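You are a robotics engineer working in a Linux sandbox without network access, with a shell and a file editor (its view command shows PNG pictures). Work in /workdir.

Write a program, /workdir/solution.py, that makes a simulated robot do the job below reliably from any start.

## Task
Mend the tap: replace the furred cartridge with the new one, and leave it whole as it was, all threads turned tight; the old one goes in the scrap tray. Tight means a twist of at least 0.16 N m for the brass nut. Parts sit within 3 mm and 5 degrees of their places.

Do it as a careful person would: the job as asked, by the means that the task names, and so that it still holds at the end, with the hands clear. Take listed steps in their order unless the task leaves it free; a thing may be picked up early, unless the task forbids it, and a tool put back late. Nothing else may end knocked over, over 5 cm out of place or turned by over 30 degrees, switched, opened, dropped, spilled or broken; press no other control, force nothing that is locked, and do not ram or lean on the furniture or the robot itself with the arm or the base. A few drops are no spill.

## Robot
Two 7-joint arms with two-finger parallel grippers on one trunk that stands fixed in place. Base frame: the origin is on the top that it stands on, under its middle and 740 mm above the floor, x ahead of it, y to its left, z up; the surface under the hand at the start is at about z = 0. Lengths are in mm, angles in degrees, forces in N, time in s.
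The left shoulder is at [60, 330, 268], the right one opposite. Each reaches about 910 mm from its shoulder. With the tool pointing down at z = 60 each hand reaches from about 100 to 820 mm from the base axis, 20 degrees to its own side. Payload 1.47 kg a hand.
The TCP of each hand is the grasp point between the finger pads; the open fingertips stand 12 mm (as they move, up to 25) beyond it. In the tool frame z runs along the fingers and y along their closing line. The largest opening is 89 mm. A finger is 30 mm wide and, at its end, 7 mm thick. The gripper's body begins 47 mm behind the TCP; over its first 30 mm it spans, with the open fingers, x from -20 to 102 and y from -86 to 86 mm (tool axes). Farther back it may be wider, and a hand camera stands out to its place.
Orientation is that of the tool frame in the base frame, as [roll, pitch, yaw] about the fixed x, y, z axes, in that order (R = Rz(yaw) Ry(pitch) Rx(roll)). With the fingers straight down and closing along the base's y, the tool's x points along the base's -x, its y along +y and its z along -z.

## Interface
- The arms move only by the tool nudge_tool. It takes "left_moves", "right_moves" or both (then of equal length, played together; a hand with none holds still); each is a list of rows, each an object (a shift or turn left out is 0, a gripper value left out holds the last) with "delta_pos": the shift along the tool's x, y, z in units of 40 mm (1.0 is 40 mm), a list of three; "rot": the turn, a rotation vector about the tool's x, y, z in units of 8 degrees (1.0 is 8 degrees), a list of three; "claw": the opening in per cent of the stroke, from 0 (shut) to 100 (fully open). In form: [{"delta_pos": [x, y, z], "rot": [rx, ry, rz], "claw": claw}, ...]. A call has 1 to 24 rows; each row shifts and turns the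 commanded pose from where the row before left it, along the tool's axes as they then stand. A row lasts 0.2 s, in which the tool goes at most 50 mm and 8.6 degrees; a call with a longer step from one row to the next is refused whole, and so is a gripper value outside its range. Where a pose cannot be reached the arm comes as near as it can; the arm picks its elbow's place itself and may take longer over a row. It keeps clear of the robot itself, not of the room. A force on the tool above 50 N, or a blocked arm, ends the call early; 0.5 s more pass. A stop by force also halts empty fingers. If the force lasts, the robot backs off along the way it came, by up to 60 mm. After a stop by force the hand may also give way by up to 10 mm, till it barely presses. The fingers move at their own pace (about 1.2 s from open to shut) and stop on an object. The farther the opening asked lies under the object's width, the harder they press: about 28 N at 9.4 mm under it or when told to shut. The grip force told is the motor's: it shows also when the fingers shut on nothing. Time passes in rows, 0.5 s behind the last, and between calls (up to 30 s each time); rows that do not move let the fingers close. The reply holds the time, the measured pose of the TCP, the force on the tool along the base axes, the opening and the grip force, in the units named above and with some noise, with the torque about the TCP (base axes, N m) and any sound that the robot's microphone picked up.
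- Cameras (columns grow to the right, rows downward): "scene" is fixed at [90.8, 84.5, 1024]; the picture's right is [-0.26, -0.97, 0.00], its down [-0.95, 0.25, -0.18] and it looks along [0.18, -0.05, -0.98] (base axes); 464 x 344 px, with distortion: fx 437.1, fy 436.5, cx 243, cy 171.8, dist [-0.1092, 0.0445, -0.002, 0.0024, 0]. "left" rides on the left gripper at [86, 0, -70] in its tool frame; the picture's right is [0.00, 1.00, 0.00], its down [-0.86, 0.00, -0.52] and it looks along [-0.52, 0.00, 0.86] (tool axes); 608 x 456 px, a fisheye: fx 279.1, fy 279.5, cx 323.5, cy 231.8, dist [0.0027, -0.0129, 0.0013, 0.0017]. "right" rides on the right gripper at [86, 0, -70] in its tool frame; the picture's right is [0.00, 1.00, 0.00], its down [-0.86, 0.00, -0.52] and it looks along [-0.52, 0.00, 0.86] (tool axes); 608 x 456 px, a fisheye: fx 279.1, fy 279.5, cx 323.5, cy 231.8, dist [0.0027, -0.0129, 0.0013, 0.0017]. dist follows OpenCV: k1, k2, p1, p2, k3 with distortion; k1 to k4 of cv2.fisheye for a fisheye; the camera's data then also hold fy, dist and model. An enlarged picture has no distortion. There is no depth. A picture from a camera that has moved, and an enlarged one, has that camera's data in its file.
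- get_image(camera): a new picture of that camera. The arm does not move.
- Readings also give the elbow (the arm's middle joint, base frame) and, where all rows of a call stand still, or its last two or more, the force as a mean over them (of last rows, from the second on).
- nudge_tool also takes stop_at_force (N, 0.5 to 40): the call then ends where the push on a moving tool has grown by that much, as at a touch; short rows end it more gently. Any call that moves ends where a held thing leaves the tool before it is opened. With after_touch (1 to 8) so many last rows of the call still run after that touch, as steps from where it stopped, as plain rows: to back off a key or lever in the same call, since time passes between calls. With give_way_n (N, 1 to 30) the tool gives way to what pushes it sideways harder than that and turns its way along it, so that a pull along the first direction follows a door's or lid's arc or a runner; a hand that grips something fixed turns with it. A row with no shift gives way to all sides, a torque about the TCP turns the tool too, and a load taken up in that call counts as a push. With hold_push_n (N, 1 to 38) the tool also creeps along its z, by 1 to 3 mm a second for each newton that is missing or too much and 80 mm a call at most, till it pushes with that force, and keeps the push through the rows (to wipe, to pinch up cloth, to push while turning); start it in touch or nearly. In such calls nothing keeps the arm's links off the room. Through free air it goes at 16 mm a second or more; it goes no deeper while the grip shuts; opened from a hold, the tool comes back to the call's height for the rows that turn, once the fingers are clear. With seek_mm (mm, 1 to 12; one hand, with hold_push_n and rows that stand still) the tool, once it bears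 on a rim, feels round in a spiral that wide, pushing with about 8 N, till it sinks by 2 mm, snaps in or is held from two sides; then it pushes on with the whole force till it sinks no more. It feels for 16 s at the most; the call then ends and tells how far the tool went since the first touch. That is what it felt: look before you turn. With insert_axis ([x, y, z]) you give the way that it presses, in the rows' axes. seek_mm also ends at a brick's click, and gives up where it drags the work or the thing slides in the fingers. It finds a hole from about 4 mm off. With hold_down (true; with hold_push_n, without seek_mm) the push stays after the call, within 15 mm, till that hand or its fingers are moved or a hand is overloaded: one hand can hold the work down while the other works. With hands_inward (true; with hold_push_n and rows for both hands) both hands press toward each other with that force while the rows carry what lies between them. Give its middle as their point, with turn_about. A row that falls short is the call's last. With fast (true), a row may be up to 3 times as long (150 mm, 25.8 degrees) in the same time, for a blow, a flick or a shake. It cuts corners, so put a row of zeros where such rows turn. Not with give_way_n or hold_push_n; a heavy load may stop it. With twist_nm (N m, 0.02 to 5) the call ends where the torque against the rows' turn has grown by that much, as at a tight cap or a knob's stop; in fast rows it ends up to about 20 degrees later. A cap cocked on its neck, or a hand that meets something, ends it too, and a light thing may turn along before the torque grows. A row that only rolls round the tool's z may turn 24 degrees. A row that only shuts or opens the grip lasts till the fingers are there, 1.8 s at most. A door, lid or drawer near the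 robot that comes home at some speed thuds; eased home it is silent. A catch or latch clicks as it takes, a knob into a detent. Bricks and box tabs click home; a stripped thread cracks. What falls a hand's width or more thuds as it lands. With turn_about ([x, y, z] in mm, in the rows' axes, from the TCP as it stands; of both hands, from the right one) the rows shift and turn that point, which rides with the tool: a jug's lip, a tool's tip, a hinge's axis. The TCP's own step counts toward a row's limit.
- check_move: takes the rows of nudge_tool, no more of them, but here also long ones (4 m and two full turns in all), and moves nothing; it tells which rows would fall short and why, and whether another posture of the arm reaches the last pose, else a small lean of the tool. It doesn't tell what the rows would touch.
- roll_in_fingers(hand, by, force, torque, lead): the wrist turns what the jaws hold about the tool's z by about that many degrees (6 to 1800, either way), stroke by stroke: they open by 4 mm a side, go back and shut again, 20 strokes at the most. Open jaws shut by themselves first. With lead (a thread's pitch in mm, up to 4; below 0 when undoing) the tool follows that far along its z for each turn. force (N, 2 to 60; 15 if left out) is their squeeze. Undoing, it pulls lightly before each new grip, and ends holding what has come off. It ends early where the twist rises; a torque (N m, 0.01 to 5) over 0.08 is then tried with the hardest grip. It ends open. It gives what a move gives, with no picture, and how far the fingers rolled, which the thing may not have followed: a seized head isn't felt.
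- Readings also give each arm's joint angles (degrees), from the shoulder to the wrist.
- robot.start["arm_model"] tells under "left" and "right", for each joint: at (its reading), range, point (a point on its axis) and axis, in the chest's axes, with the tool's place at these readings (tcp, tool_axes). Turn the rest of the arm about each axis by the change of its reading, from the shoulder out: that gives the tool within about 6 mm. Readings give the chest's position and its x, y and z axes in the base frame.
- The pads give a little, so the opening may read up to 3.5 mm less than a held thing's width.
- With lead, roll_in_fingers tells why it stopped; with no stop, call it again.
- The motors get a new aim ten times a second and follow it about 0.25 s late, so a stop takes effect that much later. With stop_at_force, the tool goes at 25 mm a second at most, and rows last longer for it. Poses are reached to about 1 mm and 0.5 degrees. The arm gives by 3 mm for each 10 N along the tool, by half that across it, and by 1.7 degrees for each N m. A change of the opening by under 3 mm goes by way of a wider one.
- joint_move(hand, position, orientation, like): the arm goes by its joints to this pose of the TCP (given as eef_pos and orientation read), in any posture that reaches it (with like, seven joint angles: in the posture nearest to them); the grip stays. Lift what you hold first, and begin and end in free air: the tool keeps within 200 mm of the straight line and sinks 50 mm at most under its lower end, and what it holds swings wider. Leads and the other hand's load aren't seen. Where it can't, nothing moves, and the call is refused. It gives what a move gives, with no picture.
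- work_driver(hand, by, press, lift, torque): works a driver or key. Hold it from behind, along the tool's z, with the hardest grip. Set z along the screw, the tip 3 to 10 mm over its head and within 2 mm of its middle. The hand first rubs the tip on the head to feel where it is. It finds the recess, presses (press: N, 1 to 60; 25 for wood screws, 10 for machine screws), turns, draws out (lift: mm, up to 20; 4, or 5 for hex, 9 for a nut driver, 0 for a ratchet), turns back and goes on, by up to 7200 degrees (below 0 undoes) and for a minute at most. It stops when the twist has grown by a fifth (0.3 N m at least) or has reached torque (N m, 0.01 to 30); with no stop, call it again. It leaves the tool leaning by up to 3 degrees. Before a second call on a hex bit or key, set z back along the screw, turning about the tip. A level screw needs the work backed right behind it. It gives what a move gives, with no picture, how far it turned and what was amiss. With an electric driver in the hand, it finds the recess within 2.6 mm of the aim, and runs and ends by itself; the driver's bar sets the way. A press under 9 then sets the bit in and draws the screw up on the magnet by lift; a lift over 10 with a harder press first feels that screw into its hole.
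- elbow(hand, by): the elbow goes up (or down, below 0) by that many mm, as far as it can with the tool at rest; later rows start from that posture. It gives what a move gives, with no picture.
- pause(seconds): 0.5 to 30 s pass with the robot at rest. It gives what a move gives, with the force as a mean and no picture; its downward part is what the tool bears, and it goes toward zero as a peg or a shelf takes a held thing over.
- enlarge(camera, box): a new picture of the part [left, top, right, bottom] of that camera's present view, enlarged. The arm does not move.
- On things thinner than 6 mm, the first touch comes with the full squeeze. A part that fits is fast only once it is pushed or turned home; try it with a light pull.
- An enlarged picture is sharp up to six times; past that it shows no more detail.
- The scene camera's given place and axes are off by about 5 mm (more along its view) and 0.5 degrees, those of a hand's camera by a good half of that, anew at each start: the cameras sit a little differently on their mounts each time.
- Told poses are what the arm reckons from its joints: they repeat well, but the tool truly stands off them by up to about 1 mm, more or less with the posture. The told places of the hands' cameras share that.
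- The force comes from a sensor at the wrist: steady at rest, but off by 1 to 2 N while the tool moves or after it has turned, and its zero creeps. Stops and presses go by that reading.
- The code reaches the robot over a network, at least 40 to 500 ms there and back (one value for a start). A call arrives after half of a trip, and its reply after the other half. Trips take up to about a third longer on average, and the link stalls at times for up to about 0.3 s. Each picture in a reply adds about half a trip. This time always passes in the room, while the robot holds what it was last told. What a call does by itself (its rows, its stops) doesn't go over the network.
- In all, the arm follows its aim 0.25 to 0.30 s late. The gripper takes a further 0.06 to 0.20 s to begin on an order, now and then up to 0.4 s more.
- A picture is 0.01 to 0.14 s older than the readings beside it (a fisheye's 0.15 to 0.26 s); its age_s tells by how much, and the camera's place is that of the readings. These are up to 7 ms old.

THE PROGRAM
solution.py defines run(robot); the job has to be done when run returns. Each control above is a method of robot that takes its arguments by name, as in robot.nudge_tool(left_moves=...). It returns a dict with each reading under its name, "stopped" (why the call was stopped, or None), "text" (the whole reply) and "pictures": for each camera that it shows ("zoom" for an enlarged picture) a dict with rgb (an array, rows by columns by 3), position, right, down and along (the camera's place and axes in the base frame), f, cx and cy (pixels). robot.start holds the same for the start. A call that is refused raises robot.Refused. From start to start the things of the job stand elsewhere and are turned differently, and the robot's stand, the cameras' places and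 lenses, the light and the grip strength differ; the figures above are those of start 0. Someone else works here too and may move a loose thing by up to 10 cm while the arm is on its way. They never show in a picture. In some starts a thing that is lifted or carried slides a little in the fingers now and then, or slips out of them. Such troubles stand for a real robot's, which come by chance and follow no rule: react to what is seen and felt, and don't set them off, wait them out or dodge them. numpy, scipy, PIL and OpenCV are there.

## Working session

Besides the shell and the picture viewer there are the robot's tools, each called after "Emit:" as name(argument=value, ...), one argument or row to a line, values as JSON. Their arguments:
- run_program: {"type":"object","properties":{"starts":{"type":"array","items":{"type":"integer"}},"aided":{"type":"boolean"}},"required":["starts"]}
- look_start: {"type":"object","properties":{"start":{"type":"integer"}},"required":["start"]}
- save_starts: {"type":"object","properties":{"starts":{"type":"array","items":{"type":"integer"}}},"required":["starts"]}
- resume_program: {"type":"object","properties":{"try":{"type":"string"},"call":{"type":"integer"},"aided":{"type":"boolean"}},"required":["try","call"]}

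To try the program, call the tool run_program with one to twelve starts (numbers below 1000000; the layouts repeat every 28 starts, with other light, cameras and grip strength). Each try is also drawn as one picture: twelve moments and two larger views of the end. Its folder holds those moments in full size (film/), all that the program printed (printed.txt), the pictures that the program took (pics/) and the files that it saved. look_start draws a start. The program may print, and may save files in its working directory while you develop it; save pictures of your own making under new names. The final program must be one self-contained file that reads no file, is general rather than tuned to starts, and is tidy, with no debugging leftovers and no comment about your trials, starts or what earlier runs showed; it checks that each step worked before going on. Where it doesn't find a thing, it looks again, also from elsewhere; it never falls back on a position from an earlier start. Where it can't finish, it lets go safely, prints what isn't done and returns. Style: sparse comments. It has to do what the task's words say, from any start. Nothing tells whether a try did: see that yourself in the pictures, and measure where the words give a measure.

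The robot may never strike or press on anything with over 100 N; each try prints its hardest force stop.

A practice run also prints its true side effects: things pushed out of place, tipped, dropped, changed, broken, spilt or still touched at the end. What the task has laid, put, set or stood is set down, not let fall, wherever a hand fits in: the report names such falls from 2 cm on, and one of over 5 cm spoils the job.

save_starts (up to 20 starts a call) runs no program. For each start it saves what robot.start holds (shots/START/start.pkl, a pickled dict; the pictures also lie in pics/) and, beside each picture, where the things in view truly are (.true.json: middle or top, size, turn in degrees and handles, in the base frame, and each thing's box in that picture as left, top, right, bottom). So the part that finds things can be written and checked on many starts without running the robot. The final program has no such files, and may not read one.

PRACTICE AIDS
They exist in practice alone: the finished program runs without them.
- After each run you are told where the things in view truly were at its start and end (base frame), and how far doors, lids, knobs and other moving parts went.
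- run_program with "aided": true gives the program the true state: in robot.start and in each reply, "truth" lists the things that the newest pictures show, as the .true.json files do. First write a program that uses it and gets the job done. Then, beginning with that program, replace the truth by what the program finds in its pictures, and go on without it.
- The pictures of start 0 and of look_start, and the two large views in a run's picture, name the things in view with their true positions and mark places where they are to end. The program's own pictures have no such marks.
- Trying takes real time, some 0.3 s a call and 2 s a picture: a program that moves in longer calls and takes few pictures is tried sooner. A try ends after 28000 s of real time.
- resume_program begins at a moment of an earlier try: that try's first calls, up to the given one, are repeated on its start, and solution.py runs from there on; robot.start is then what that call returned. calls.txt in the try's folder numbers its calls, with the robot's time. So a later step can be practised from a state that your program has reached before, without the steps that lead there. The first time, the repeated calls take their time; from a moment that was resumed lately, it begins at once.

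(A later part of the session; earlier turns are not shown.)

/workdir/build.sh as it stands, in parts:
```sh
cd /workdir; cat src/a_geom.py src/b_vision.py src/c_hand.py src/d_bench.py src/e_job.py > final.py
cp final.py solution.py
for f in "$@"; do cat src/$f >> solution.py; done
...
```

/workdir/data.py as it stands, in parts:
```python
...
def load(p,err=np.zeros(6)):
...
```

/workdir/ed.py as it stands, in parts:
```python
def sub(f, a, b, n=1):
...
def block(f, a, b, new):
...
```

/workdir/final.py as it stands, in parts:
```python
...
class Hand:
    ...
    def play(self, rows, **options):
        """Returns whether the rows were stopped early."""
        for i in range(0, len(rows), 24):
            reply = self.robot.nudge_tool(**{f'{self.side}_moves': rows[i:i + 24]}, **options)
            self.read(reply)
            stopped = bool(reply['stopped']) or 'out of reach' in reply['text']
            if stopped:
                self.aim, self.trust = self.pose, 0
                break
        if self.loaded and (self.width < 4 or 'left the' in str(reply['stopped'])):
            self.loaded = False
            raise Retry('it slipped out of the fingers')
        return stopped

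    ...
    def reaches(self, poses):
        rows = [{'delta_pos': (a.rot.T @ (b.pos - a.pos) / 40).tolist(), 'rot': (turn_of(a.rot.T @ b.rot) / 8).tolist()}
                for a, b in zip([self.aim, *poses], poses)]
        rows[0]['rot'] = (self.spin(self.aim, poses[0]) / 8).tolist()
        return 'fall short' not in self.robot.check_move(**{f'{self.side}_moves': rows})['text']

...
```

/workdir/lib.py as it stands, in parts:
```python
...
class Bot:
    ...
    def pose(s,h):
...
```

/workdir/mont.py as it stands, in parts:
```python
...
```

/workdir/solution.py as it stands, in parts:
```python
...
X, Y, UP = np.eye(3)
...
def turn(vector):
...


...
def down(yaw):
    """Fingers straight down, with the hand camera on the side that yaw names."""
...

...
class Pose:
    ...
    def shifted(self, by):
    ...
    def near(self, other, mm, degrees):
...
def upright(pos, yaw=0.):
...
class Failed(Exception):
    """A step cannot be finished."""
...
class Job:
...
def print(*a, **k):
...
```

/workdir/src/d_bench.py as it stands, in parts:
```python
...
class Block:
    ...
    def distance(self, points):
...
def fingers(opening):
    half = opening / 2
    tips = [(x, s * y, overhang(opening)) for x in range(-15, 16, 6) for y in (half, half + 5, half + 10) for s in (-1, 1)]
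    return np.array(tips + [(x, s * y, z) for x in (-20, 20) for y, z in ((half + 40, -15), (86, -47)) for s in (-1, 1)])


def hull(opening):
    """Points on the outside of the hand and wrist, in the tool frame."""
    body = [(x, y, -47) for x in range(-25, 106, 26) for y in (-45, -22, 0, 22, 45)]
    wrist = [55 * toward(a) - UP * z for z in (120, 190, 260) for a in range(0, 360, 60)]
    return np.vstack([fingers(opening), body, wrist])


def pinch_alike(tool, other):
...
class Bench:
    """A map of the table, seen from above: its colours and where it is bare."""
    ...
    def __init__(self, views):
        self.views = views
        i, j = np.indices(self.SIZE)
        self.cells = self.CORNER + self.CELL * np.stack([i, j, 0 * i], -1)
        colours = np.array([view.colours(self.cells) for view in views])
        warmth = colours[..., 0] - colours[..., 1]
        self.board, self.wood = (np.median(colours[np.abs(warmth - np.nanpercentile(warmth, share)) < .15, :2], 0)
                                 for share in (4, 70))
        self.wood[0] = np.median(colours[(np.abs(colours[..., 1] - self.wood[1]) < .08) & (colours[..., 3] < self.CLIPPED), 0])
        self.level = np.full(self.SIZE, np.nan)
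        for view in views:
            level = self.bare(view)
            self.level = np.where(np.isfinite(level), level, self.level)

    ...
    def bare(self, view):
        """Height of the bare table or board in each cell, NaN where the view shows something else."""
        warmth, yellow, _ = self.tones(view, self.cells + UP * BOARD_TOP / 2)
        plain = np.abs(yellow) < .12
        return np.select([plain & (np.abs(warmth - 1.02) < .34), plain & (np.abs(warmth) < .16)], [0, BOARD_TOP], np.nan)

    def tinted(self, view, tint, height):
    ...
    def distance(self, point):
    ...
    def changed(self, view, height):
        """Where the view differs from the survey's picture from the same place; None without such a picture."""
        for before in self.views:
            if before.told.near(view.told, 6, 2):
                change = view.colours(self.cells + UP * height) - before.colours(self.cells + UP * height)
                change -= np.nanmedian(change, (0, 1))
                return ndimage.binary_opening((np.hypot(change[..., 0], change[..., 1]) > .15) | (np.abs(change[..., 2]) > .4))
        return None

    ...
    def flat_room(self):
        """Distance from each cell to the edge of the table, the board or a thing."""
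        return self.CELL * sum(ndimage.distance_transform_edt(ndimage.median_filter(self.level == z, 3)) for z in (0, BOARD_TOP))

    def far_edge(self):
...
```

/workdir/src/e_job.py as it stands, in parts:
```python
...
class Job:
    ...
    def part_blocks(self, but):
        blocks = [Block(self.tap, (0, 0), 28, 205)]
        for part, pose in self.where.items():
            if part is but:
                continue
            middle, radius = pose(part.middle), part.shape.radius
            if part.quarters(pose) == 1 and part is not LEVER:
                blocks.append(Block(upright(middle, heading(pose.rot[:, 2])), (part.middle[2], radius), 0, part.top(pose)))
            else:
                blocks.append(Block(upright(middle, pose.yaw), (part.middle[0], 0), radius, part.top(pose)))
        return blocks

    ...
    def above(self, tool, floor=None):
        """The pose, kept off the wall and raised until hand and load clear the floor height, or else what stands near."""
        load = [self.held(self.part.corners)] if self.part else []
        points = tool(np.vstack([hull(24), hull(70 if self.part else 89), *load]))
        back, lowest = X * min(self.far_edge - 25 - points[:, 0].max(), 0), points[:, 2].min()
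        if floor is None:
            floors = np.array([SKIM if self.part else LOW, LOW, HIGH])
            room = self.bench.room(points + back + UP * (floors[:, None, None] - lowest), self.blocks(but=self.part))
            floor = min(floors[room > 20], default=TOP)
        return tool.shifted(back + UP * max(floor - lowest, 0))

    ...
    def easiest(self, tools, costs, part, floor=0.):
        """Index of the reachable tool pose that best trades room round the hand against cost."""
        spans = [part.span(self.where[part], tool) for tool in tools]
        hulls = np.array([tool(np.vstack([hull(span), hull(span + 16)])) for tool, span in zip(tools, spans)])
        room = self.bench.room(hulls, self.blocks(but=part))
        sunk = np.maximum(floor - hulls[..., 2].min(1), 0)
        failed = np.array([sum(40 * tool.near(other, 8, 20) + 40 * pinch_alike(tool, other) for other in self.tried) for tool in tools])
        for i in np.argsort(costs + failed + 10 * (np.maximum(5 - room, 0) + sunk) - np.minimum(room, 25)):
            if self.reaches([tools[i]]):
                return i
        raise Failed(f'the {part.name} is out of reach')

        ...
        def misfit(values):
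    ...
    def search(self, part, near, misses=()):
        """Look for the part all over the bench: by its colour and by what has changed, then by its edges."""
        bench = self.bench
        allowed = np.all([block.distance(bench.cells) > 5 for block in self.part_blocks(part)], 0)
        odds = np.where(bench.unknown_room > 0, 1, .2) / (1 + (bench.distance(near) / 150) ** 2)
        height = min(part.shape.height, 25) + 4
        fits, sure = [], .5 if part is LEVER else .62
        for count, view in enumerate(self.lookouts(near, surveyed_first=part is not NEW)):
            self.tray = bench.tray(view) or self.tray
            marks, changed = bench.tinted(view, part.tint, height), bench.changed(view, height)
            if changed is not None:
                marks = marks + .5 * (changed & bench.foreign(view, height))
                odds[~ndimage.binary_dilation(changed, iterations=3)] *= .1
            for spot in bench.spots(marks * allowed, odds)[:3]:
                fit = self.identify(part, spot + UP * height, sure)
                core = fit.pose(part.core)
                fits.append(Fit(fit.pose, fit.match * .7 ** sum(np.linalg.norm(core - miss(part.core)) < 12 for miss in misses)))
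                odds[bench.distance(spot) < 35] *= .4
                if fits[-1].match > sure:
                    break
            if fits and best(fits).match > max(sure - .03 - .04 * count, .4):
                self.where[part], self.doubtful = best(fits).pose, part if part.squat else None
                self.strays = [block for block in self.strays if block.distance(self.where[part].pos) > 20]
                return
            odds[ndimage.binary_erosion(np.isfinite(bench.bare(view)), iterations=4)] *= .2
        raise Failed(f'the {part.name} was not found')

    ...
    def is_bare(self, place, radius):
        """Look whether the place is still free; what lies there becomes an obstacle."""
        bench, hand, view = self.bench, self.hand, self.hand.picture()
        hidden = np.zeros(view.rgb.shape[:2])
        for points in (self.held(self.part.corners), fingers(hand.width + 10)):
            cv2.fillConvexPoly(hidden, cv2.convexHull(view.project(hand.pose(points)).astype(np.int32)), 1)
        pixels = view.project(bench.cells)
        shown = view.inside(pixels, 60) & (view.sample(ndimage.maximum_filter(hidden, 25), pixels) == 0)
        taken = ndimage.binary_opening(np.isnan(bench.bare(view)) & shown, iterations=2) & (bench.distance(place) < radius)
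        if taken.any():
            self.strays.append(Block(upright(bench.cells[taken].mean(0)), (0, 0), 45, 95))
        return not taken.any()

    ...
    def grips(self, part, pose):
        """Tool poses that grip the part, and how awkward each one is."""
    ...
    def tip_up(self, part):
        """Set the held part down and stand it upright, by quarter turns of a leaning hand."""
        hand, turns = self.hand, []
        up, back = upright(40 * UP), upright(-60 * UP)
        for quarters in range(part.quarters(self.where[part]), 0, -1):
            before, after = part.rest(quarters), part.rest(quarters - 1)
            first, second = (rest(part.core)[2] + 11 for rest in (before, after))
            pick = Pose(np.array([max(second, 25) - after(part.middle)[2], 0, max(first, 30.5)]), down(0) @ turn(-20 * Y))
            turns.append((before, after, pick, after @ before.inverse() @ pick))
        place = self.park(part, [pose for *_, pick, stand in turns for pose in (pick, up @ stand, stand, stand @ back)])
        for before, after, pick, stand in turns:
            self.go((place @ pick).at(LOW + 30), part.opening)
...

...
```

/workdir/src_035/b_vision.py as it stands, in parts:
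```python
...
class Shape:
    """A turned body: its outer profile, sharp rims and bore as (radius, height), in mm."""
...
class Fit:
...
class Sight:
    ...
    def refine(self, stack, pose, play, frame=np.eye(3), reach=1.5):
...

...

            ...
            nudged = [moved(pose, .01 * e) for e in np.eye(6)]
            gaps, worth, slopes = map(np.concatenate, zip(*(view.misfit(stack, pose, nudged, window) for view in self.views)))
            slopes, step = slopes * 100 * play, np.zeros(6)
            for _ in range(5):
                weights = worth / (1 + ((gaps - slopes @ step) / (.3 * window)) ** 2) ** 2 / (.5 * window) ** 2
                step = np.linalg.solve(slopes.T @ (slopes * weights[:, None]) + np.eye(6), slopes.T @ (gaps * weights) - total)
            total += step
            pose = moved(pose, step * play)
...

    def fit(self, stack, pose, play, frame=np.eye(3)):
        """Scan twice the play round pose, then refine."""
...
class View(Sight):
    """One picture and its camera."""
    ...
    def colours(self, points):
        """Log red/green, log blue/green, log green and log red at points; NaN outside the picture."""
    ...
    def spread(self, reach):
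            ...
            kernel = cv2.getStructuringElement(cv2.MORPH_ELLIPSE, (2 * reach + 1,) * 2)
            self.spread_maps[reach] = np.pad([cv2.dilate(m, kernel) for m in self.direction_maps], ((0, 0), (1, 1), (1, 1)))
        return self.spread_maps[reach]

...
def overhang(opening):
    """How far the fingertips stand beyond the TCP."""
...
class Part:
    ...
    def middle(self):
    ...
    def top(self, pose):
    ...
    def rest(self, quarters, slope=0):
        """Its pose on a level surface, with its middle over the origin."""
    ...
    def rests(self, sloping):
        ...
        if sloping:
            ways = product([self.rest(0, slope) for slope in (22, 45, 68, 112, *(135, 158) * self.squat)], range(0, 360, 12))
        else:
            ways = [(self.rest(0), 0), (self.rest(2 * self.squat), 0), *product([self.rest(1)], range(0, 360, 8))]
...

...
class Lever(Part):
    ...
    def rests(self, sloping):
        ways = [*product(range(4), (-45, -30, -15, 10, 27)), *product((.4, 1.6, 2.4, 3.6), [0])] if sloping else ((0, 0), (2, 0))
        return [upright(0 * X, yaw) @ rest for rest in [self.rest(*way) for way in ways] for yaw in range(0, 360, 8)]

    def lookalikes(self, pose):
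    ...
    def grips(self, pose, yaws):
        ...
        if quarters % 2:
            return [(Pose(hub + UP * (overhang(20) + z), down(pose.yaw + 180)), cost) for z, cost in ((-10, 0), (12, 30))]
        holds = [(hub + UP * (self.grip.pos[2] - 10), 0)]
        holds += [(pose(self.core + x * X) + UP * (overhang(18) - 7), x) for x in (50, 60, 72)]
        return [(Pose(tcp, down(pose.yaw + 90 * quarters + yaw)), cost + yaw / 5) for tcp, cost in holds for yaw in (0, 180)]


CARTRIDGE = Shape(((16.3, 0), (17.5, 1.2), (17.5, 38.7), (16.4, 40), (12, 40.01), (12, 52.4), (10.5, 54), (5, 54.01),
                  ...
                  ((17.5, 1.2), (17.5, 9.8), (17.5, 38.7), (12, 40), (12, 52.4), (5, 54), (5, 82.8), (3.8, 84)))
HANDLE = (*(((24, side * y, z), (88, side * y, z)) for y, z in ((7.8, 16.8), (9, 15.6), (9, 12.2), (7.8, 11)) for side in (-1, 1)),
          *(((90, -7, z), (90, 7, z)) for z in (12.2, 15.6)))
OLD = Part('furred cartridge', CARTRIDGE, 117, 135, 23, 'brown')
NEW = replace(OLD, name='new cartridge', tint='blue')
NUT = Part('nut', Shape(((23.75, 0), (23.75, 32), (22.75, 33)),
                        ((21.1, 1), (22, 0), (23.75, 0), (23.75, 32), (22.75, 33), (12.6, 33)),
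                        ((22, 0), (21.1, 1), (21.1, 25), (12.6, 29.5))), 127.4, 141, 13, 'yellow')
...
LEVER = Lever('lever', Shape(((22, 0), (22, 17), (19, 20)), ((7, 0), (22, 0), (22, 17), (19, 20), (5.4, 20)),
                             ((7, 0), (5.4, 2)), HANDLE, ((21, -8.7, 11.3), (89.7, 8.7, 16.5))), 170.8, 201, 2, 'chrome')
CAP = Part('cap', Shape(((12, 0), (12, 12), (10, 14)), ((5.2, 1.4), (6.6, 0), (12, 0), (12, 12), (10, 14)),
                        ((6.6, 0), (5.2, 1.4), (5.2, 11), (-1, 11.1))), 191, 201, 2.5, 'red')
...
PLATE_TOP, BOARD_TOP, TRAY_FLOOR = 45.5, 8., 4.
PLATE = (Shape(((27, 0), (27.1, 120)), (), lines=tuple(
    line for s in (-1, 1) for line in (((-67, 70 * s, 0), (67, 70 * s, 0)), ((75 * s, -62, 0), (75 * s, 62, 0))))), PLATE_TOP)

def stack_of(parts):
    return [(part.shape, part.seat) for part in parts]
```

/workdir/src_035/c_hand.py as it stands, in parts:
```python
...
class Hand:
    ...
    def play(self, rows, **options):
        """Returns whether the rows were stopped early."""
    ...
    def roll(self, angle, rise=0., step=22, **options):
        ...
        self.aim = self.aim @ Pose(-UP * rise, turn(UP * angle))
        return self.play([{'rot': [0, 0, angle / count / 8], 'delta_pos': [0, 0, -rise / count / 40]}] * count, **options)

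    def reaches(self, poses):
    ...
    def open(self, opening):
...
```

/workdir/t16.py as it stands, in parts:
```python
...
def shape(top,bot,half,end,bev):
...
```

```bash
cd /workdir && cat > e11.py <<'E'
from ed import *
b='b_vision.py'
sub(b, """            gaps, worth, slopes = map(np.concatenate, zip(*(view.misfit(stack, pose, nudged, window) for view in self.views)))
""", """            misfits = [view.misfit(stack, pose, nudged, window) for view in self.views]
            gaps, worth, slopes = map(np.concatenate, zip(*misfits))
""")
sub(b, """                step = np.linalg.solve(slopes.T @ (slopes * weights[:, None]) + np.eye(6), slopes.T @ (gaps * weights) - total)
""", """                weighted = slopes.T * weights
                step = np.linalg.solve(weighted @ slopes + np.eye(6), weighted @ gaps - total)
""")
sub(b, """            self.spread_maps[reach] = np.pad([cv2.dilate(m, kernel) for m in self.direction_maps], ((0, 0), (1, 1), (1, 1)))
""", """            self.spread_maps[reach] = np.array([np.pad(cv2.dilate(m, kernel), 1) for m in self.direction_maps])
""")
sub(b, """            ways = product([self.rest(0, slope) for slope in (22, 45, 68, 112, *(135, 158) * self.squat)], range(0, 360, 12))
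""", """            slopes = (22, 45, 68, 112, *(135, 158) * self.squat)
            ways = product([self.rest(0, slope) for slope in slopes], range(0, 360, 12))
""")
sub(b, """        ways = [*product(range(4), (-45, -30, -15, 10, 27)), *product((.4, 1.6, 2.4, 3.6), [0])] if sloping else ((0, 0), (2, 0))
        return [upright(0 * X, yaw) @ rest for rest in [self.rest(*way) for way in ways] for yaw in range(0, 360, 8)]
""", """        propped = [*product(range(4), (-45, -30, -15, 10, 27)), *product((.4, 1.6, 2.4, 3.6), [0])]
        rests = [self.rest(*way) for way in (propped if sloping else ((0, 0), (2, 0)))]
        return [upright(0 * X, yaw) @ rest for rest in rests for yaw in range(0, 360, 8)]
""")
sub(b, """            return [(Pose(hub + UP * (overhang(20) + z), down(pose.yaw + 180)), cost) for z, cost in ((-10, 0), (12, 30))]
""", """            tool = Pose(hub + UP * overhang(20), down(pose.yaw + 180))
            return [(tool.shifted(-10 * UP), 0), (tool.shifted(12 * UP), 30)]
""")
sub(b, """        return [(Pose(tcp, down(pose.yaw + 90 * quarters + yaw)), cost + yaw / 5) for tcp, cost in holds for yaw in (0, 180)]
""", """        return [(Pose(tcp, down(pose.yaw + 90 * quarters + yaw)), cost + yaw / 5)
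                for tcp, cost in holds for yaw in (0, 180)]
""")
sub(b, """HANDLE = (*(((24, side * y, z), (88, side * y, z)) for y, z in ((7.8, 16.8), (9, 15.6), (9, 12.2), (7.8, 11)) for side in (-1, 1)),
""", """HANDLE = (*(((24, side * y, z), (88, side * y, z))
            for y, z in ((7.8, 16.8), (9, 15.6), (9, 12.2), (7.8, 11)) for side in (-1, 1)),
""")
sub(b, """((21, -8.7, 11.3), (89.7, 8.7, 16.5))), 170.8, 201, 2, 'chrome')""", """((21, -8.7, 11.3), (89.7, 8.7, 16.5))),
              170.8, 201, 2, 'chrome')""")
block(b, "PLATE = (Shape(", "\n\ndef stack_of", """PLATE_EDGES = tuple(line for s in (-1, 1)
                    for line in (((-67, 70 * s, 0), (67, 70 * s, 0)), ((75 * s, -62, 0), (75 * s, 62, 0))))
PLATE = (Shape(((27, 0), (27.1, 120)), (), lines=PLATE_EDGES), PLATE_TOP)
""")
sub('c_hand.py', """        return self.play([{'rot': [0, 0, angle / count / 8], 'delta_pos': [0, 0, -rise / count / 40]}] * count, **options)
""", """        row = {'rot': [0, 0, angle / count / 8], 'delta_pos': [0, 0, -rise / count / 40]}
        return self.play([row] * count, **options)
""")
d='d_bench.py'
block(d, "    tips = [(x, s * y", "\n\ndef hull", """    tips = [(x, s * (half + y), overhang(opening)) for x in range(-15, 16, 6) for y in (0, 5, 10) for s in (-1, 1)]
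    links = [(x, s * y, z) for x in (-20, 20) for y, z in ((half + 40, -15), (86, -47)) for s in (-1, 1)]
    return np.array(tips + links)
""")
sub(d, """        self.wood[0] = np.median(colours[(np.abs(colours[..., 1] - self.wood[1]) < .08) & (colours[..., 3] < self.CLIPPED), 0])
""", """        unclipped = (np.abs(colours[..., 1] - self.wood[1]) < .08) & (colours[..., 3] < self.CLIPPED)
        self.wood[0] = np.median(colours[unclipped, 0])
""")
sub(d, """        return np.select([plain & (np.abs(warmth - 1.02) < .34), plain & (np.abs(warmth) < .16)], [0, BOARD_TOP], np.nan)
""", """        wood, board = np.abs(warmth - 1.02) < .34, np.abs(warmth) < .16
        return np.select([plain & wood, plain & board], [0, BOARD_TOP], np.nan)
""")
sub(d, """                return ndimage.binary_opening((np.hypot(change[..., 0], change[..., 1]) > .15) | (np.abs(change[..., 2]) > .4))
""", """                hue, light = np.hypot(change[..., 0], change[..., 1]), np.abs(change[..., 2])
                return ndimage.binary_opening((hue > .15) | (light > .4))
""")
sub(d, """        return self.CELL * sum(ndimage.distance_transform_edt(ndimage.median_filter(self.level == z, 3)) for z in (0, BOARD_TOP))
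""", """        flats = [ndimage.median_filter(self.level == z, 3) for z in (0, BOARD_TOP)]
        return self.CELL * sum(map(ndimage.distance_transform_edt, flats))
""")
e='e_job.py'
sub(e, """            middle, radius = pose(part.middle), part.shape.radius
""", """            middle, radius, top = pose(part.middle), part.shape.radius, part.top(pose)
""")
sub(e, "(part.middle[2], radius), 0, part.top(pose)))", "(part.middle[2], radius), 0, top))")
sub(e, "(part.middle[0], 0), radius, part.top(pose)))", "(part.middle[0], 0), radius, top))")
sub(e, "The pose, kept off the wall and raised until hand and load clear the floor height, or else what stands near.", "The pose, kept off the wall and raised until hand and load clear the floor height, or else what is near.")
sub(e, """        failed = np.array([sum(40 * tool.near(other, 8, 20) + 40 * pinch_alike(tool, other) for other in self.tried) for tool in tools])
""", """        failed = np.array([sum(40 * tool.near(other, 8, 20) + 40 * pinch_alike(tool, other) for other in self.tried)
                           for tool in tools])
""")
sub(e, """                core = fit.pose(part.core)
                fits.append(Fit(fit.pose, fit.match * .7 ** sum(np.linalg.norm(core - miss(part.core)) < 12 for miss in misses)))
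""", """                missed = sum(np.linalg.norm(fit.pose(part.core) - miss(part.core)) < 12 for miss in misses)
                fits.append(Fit(fit.pose, fit.match * .7 ** missed))
""")
sub(e, """        taken = ndimage.binary_opening(np.isnan(bench.bare(view)) & shown, iterations=2) & (bench.distance(place) < radius)
""", """        covered = ndimage.binary_opening(np.isnan(bench.bare(view)) & shown, iterations=2)
        taken = covered & (bench.distance(place) < radius)
""")
sub(e, """            pick = Pose(np.array([max(second, 25) - after(part.middle)[2], 0, max(first, 30.5)]), down(0) @ turn(-20 * Y))
""", """            pick = Pose(X * (max(second, 25) - after(part.middle)[2]) + UP * max(first, 30.5), down(0) @ turn(-20 * Y))
""")
E
python3 e11.py && sh build.sh && awk 'length>120 {print FILENAME":"FNR": "length": "$0}' solution.py; cat > t31.py <<'E'
# old and new build must agree
import importlib.util, sys, glob, json, numpy as np, cv2
def mod(p):
    s=importlib.util.spec_from_file_location(p.replace('/','_')[:-3],p); m=importlib.util.module_from_spec(s); sys.modules[s.name]=m; s.loader.exec_module(m); return m
A,B=mod('runs/035_start196/solution.py'),mod('solution.py')
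def pic(p): d=json.load(open(p[:-4]+'.json')); d['rgb']=cv2.imread(p)[...,::-1]; return d
assert np.allclose(A.hull(40),B.hull(40)); assert A.PLATE[0].lines==B.PLATE[0].lines and A.HANDLE==B.HANDLE
for n in 'LEVER CAP NEW NUT'.split():
    a,b=getattr(A,n),getattr(B,n)
    for s in (0,1):
        assert all(np.allclose(p.pos,q.pos) and np.allclose(p.rot,q.rot) for p,q in zip(a.rests(s),b.rests(s),strict=True))
    for q in range(3):
        assert all(np.allclose(p.pos,r.pos) and np.allclose(p.rot,r.rot) and c==k for (p,c),(r,k) in zip(a.grips(a.rest(q),[0,20]),b.grips(b.rest(q),[0,20]),strict=True))
R=sorted(glob.glob('runs/035_start196/pics/*_right.png'))[1:3]; Z=sorted(glob.glob('runs/035_start196/pics/*_zoom.png'))
out=[]
for M in (A,B):
    bn=M.Bench([M.View(pic(p),np.zeros(6)) for p in R]); f=M.View(pic(Z[2]),np.zeros(6)).fit(M.HEAD,M.upright([316,131,0]),(5,5,4,0,0,0))
    out.append((np.nan_to_num(bn.level,nan=-1),bn.flat_room(),f.pose.pos,f.match,bn.changed(M.View(pic(R[0]),np.zeros(6)),10)))
print([np.allclose(x,y) for x,y in zip(*out)], out[1][2:4])
E
python3 t31.py; grep -n "#" solution.py | wc -l; grep -n "print" solution.py
```

```text
1567 solution.py
[True, True, True, True, True] (array([313.44504672, 132.60228796,   4.21852607]), 0.5665922547040776)
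17
1540:                print(f'{name}: {trouble}; trying again')
1563:        print(f'Stopped: {trouble}. Not done: ' + ', '.join(name for name, _ in steps))
```

Emit:
run_program(
  starts=[14,15,16,17],
  aided=false,
)

```text
start 14: the program ran to its end; ended at 512 s after 246 calls; force stops 0; side effects: none; picture: runs/038_start14/film.png
truly, at the start (base frame, mm): mixer tap middle [280.0, 228.0, 72.0], turned -72.0 degrees; new cartridge middle [325.0, 30.0, 50.0], turned 33.0 degrees; chrome shroud middle [294.0, 183.0, 146.0], turned -72.0 degrees; tap lever middle [284.0, 216.0, 181.0], turned -72.0 degrees; lever cap middle [294.0, 183.0, 198.0], turned -72.0 degrees; scrap tray top [339.0, -53.0, 12.0], turned -90.0 degrees; scrap tray middle [339.0, -53.0, 22.0], turned -90.0 degrees
truly, at the end (base frame, mm): mixer tap middle [280.0, 228.0, 72.0], turned -72.0 degrees; new cartridge middle [295.0, 183.0, 159.0], turned -130.0 degrees; chrome shroud middle [295.0, 183.0, 146.0], turned -72.0 degrees; tap lever middle [285.0, 216.0, 181.0], turned -72.0 degrees; lever cap middle [295.0, 183.0, 198.0], turned -55.0 degrees; furred cartridge middle [341.0, -53.0, 54.0], turned -90.0 degrees; scrap tray top [339.0, -53.0, 12.0], turned -90.0 degrees; blue work board middle [305.0, 167.0, 4.0], turned -90.0 degrees; mixer tap leaflet middle [560.0, 66.0, 133.0], turned -88.0 degrees; scrap tray middle [339.0, -53.0, 22.0], turned -90.0 degrees

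start 15: the program ran to its end; ended at 176 s after 93 calls; force stops 0; side effects: none; picture: runs/038_start15/film.png
truly, at the start (base frame, mm): mixer tap middle [281.0, 231.0, 72.0], turned -59.0 degrees; new cartridge middle [98.0, -43.0, 17.0], turned -86.0 degrees; chrome shroud middle [305.0, 190.0, 146.0], turned -59.0 degrees; tap lever middle [288.0, 220.0, 181.0], turned -59.0 degrees; lever cap middle [305.0, 190.0, 198.0], turned -59.0 degrees; scrap tray top [330.0, -40.0, 12.0], turned -90.0 degrees; scrap tray middle [330.0, -40.0, 22.0], turned -90.0 degrees
truly, at the end (base frame, mm): mixer tap middle [281.0, 231.0, 72.0], turned -59.0 degrees; new cartridge middle [21.0, -69.0, 18.0], turned 129.0 degrees; chrome shroud middle [305.0, 190.0, 146.0], turned -59.0 degrees; tap lever middle [288.0, 220.0, 181.0], turned -59.0 degrees; lever cap middle [305.0, 190.0, 198.0], turned -59.0 degrees; scrap tray top [330.0, -40.0, 12.0], turned -90.0 degrees; scrap tray middle [330.0, -40.0, 22.0], turned -90.0 degrees
stand the new cartridge up: the fingers did not close on it; trying again
Stopped: the new cartridge is out of reach. Not done: stand the new cartridge up, take off the cap, take off the lever, take off the shroud, take off the nut, put the furred cartridge in the tray, fit the new cartridge, fit the nut, fit the shroud, fit the lever, fit the cap, point the lever along the spout

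start 16: the simulator could not run this start; take another

start 17: the program ran to its end; ended at 564 s after 255 calls; force stops 0; side effects: none; picture: runs/038_start17/film.png
truly, at the start (base frame, mm): mixer tap middle [352.0, 212.0, 72.0], turned -70.0 degrees; new cartridge middle [162.0, 2.0, 42.0], turned 14.0 degrees; chrome shroud middle [368.0, 168.0, 146.0], turned -70.0 degrees; tap lever middle [357.0, 200.0, 181.0], turned -70.0 degrees; lever cap middle [368.0, 168.0, 198.0], turned -70.0 degrees; scrap tray top [382.0, -72.0, 12.0], turned -91.0 degrees; mixer tap leaflet middle [615.0, 130.0, 133.0], turned -90.0 degrees; scrap tray middle [382.0, -72.0, 22.0], turned -91.0 degrees; blue work board middle [351.0, 149.0, 4.0], turned -91.0 degrees
truly, at the end (base frame, mm): mixer tap middle [352.0, 212.0, 72.0], turned -70.0 degrees; new cartridge middle [368.0, 168.0, 159.0], turned 123.0 degrees; chrome shroud middle [367.0, 168.0, 146.0], turned -69.0 degrees; tap lever middle [356.0, 200.0, 181.0], turned -70.0 degrees; lever cap middle [368.0, 167.0, 198.0], turned -81.0 degrees; furred cartridge middle [380.0, -70.0, 54.0], turned -89.0 degrees; scrap tray top [381.0, -72.0, 12.0], turned -91.0 degrees; blue work board middle [351.0, 149.0, 4.0], turned -91.0 degrees; mixer tap leaflet middle [615.0, 130.0, 133.0], turned -90.0 degrees; scrap tray middle [381.0, -72.0, 22.0], turned -91.0 degrees
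```

```bash
cd /workdir && cat runs/038_start15/calls.txt | tr '\n' ';' | sed 's/nudge_tool/N/g; s/check_move/c/g'; echo; ls runs/038_start15/pics | grep png | tr '\n' ' '; cd runs/038_start15; python3 ../../mont.py ../../v/a.png 4 400 $(ls pics/*.png | tail -16)
```

```text
1 1.9 s N;2 5.5 s N;3 5.7 s get_image;4 8.8 s N;5 9.0 s get_image;6 12.7 s N;7 12.8 s get_image;8 13.0 s enlarge;9 16.9 s N;10 17.0 s enlarge;11 19.7 s N;12 19.9 s enlarge;13 24.9 s N;14 25.0 s enlarge;15 30.1 s N;16 30.2 s enlarge;17 35.2 s N;18 35.3 s enlarge;19 39.4 s N;20 39.5 s enlarge;21 43.1 s N;22 43.3 s get_image;23 43.5 s enlarge;24 45.2 s c;25 50.8 s N;26 54.2 s N;27 54.4 s enlarge;28 54.6 s c;29 60.1 s N;30 61.8 s N;31 61.9 s enlarge;32 70.3 s c;33 74.6 s N;34 74.8 s enlarge;35 77.7 s N;36 83.2 s N;37 88.7 s N;38 91.4 s N;39 93.1 s N;40 94.2 s N;41 97.7 s N;42 97.9 s c;43 102.4 s N;44 102.5 s enlarge;45 102.7 s c;46 108.3 s N;47 110.0 s N;48 110.1 s enlarge;49 129.6 s N;50 132.7 s N;51 132.9 s get_image;52 133.1 s enlarge;53 138.8 s N;54 138.9 s get_image;55 139.2 s enlarge;56 144.1 s N;57 144.3 s get_image;58 144.6 s enlarge;59 146.6 s enlarge;60 152.2 s N;61 152.3 s get_image;62 152.5 s enlarge;63 157.7 s N;64 157.8 s get_image;65 158.1 s enlarge;66 162.8 s N;67 162.9 s get_image;68 163.2 s enlarge;69 164.9 s c;70 169.6 s N;71 169.8 s enlarge;72 170.0 s c;73 170.1 s c;74 170.3 s c;75 170.4 s c;76 170.5 s c;77 170.7 s c;78 170.8 s c;79 170.9 s c;80 171.1 s c;81 171.2 s c;82 171.3 s c;83 171.5 s c;84 171.6 s c;85 171.8 s c;86 171.9 s c;87 172.1 s c;88 172.2 s c;89 172.3 s c;90 172.5 s c;91 173.4 s N;92 174.3 s N;93 175.8 s N;
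000_left.png 000_right.png 000_scene.png 004_right.png 006_right.png 009_right.png 010_zoom.png 012_zoom.png 015_zoom.png 018_zoom.png 021_zoom.png 024_zoom.png 026_zoom.png 029_right.png 030_zoom.png 035_zoom.png 040_zoom.png 044_zoom.png 059_zoom.png 064_zoom.png 068_right.png 069_zoom.png 072_right.png 073_zoom.png 075_right.png 076_zoom.png 077_zoom.png 080_right.png 081_zoom.png 084_right.png 085_zoom.png 087_right.png 088_zoom.png 092_zoom.png 
```

View /workdir/runs/038_start15/film.png

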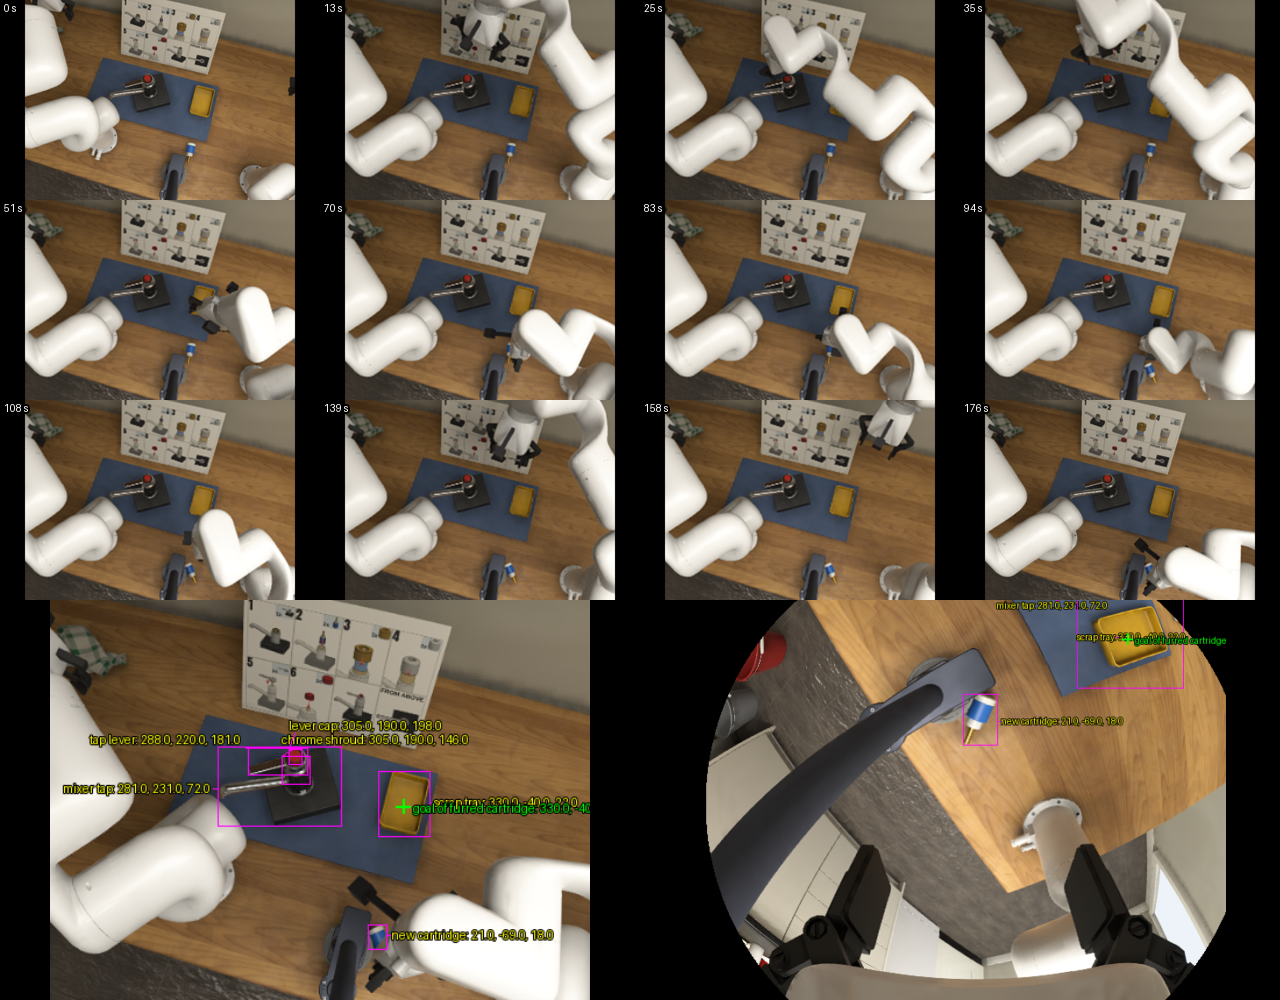

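View /workdir/v/a.png

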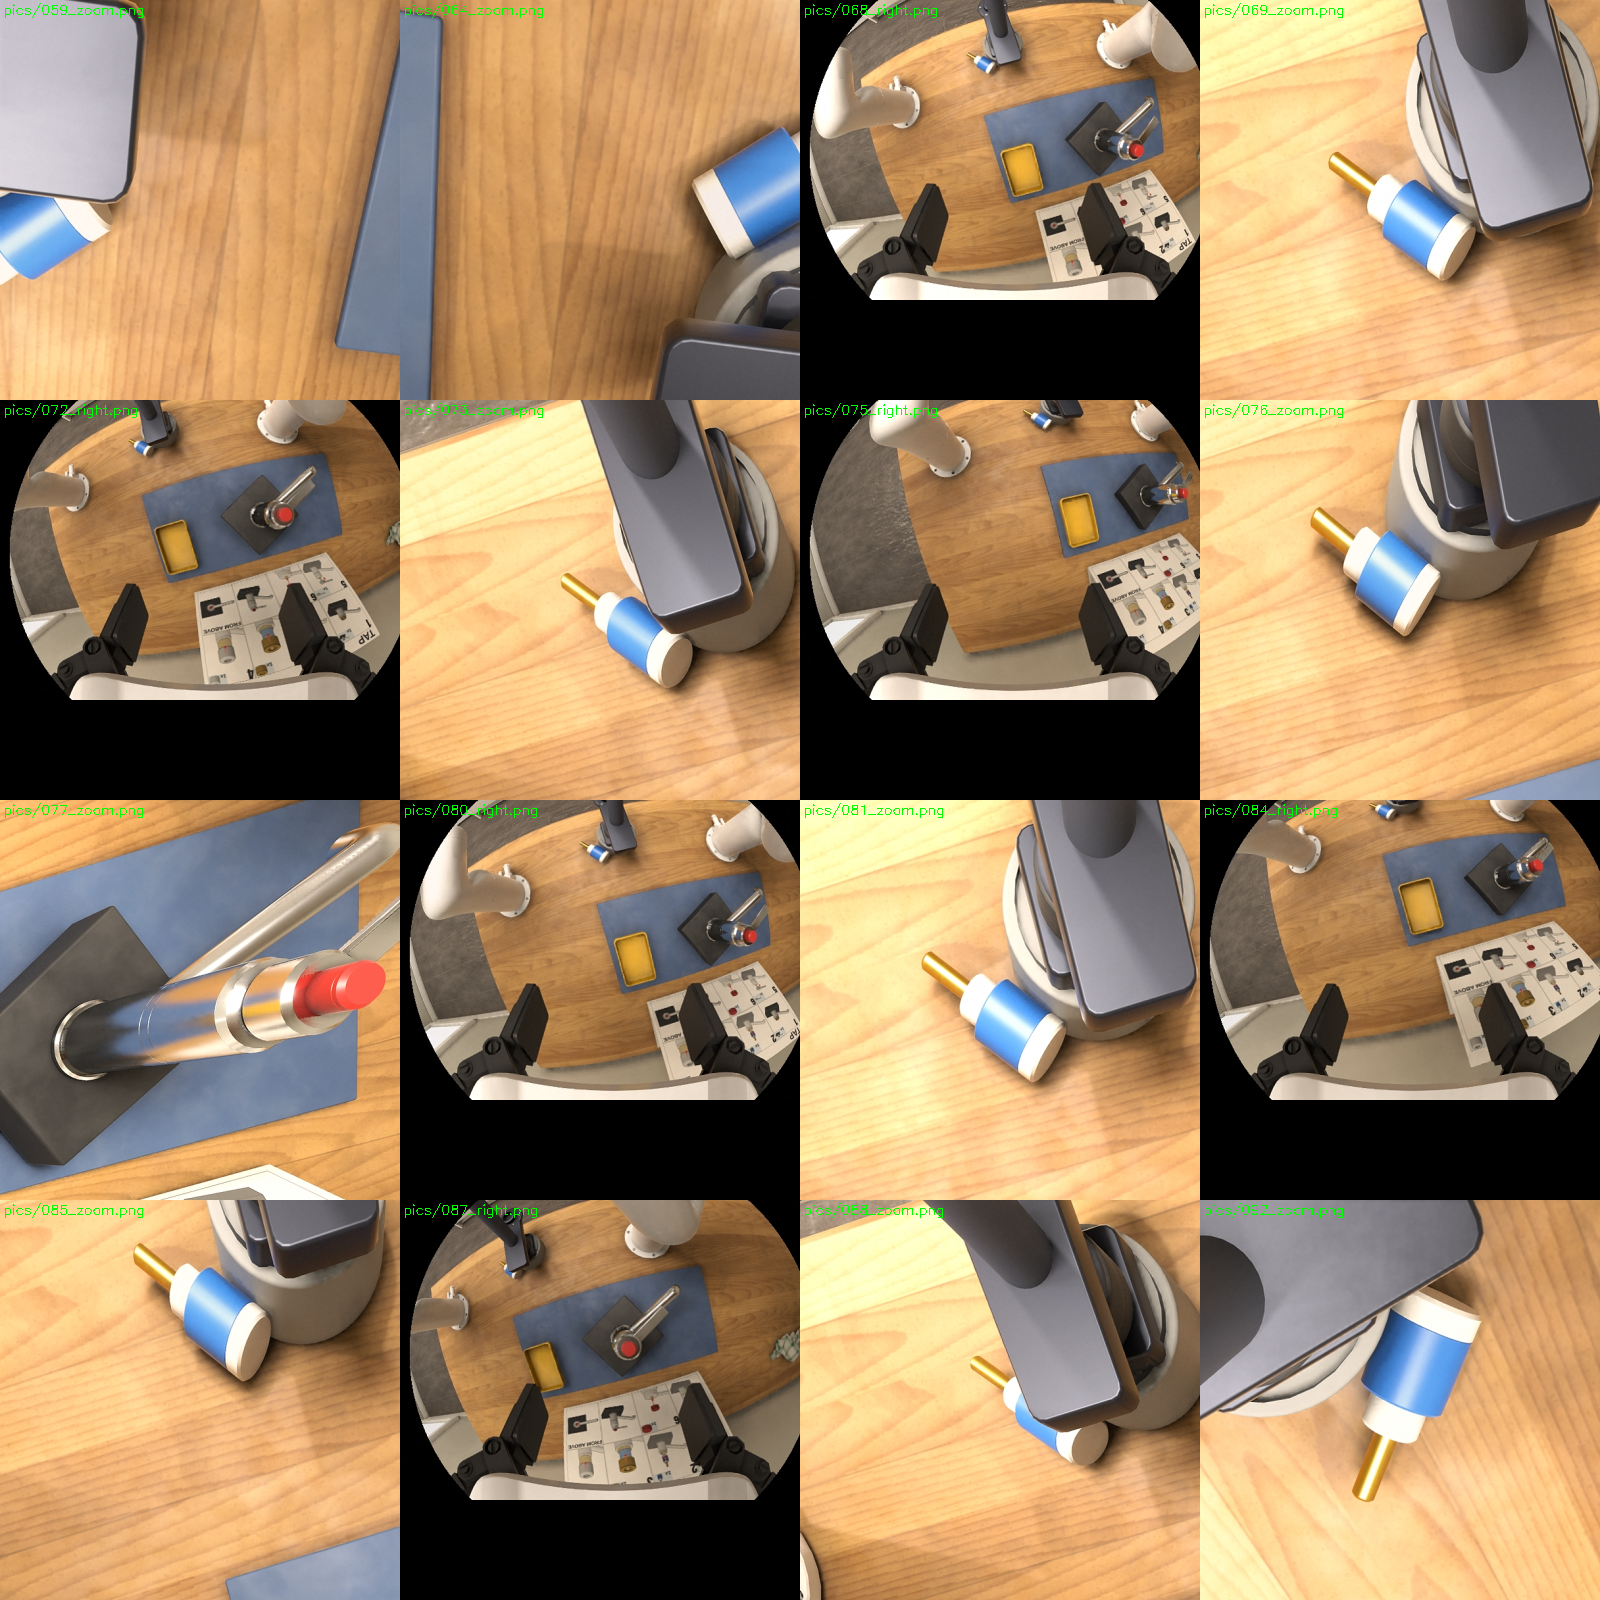

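```bash
cd /workdir/runs/038_start15; python3 ../../mont.py ../../v/a.png 3 520 pics/029_right.png pics/030_zoom.png pics/035_zoom.png pics/040_zoom.png pics/044_zoom.png film/06*.png film/07*.png pics/000_scene.png; cd /workdir; python3 - <<'E'
from data import *
np.set_printoptions(precision=2,suppress=True)
for n in ('035','040','044','059','064','092'):
    v=load(f'runs/038_start15/pics/{n}_zoom'); print(n, v.told.pos, v.told.rot[:,2])
E
sh build.sh z_dev.py; cat >> solution.py <<'E'
_persist = Job.persist
def _p(s, name, attempt):
    if name != 'stand the new cartridge up': raise Failed('enough')
    _persist(s, name, attempt)
Job.persist = _p
E
rm -f log.txt
```

```text
035 [ 100.7 -130.4  380.1] [-0.03  0.52 -0.86]
040 [ 90.4  41.7 380.4] [ 0.03 -0.52 -0.86]
044 [182.2 -37.2 380.6] [-0.52 -0.04 -0.86]
059 [ 84.9  41.  381.8] [ 0.07 -0.51 -0.86]
064 [ 108.  -129.5  382.2] [-0.07  0.51 -0.85]
092 [ 60.7   5.7 380.9] [-0.24 -0.46 -0.85]
1645 solution.py
```

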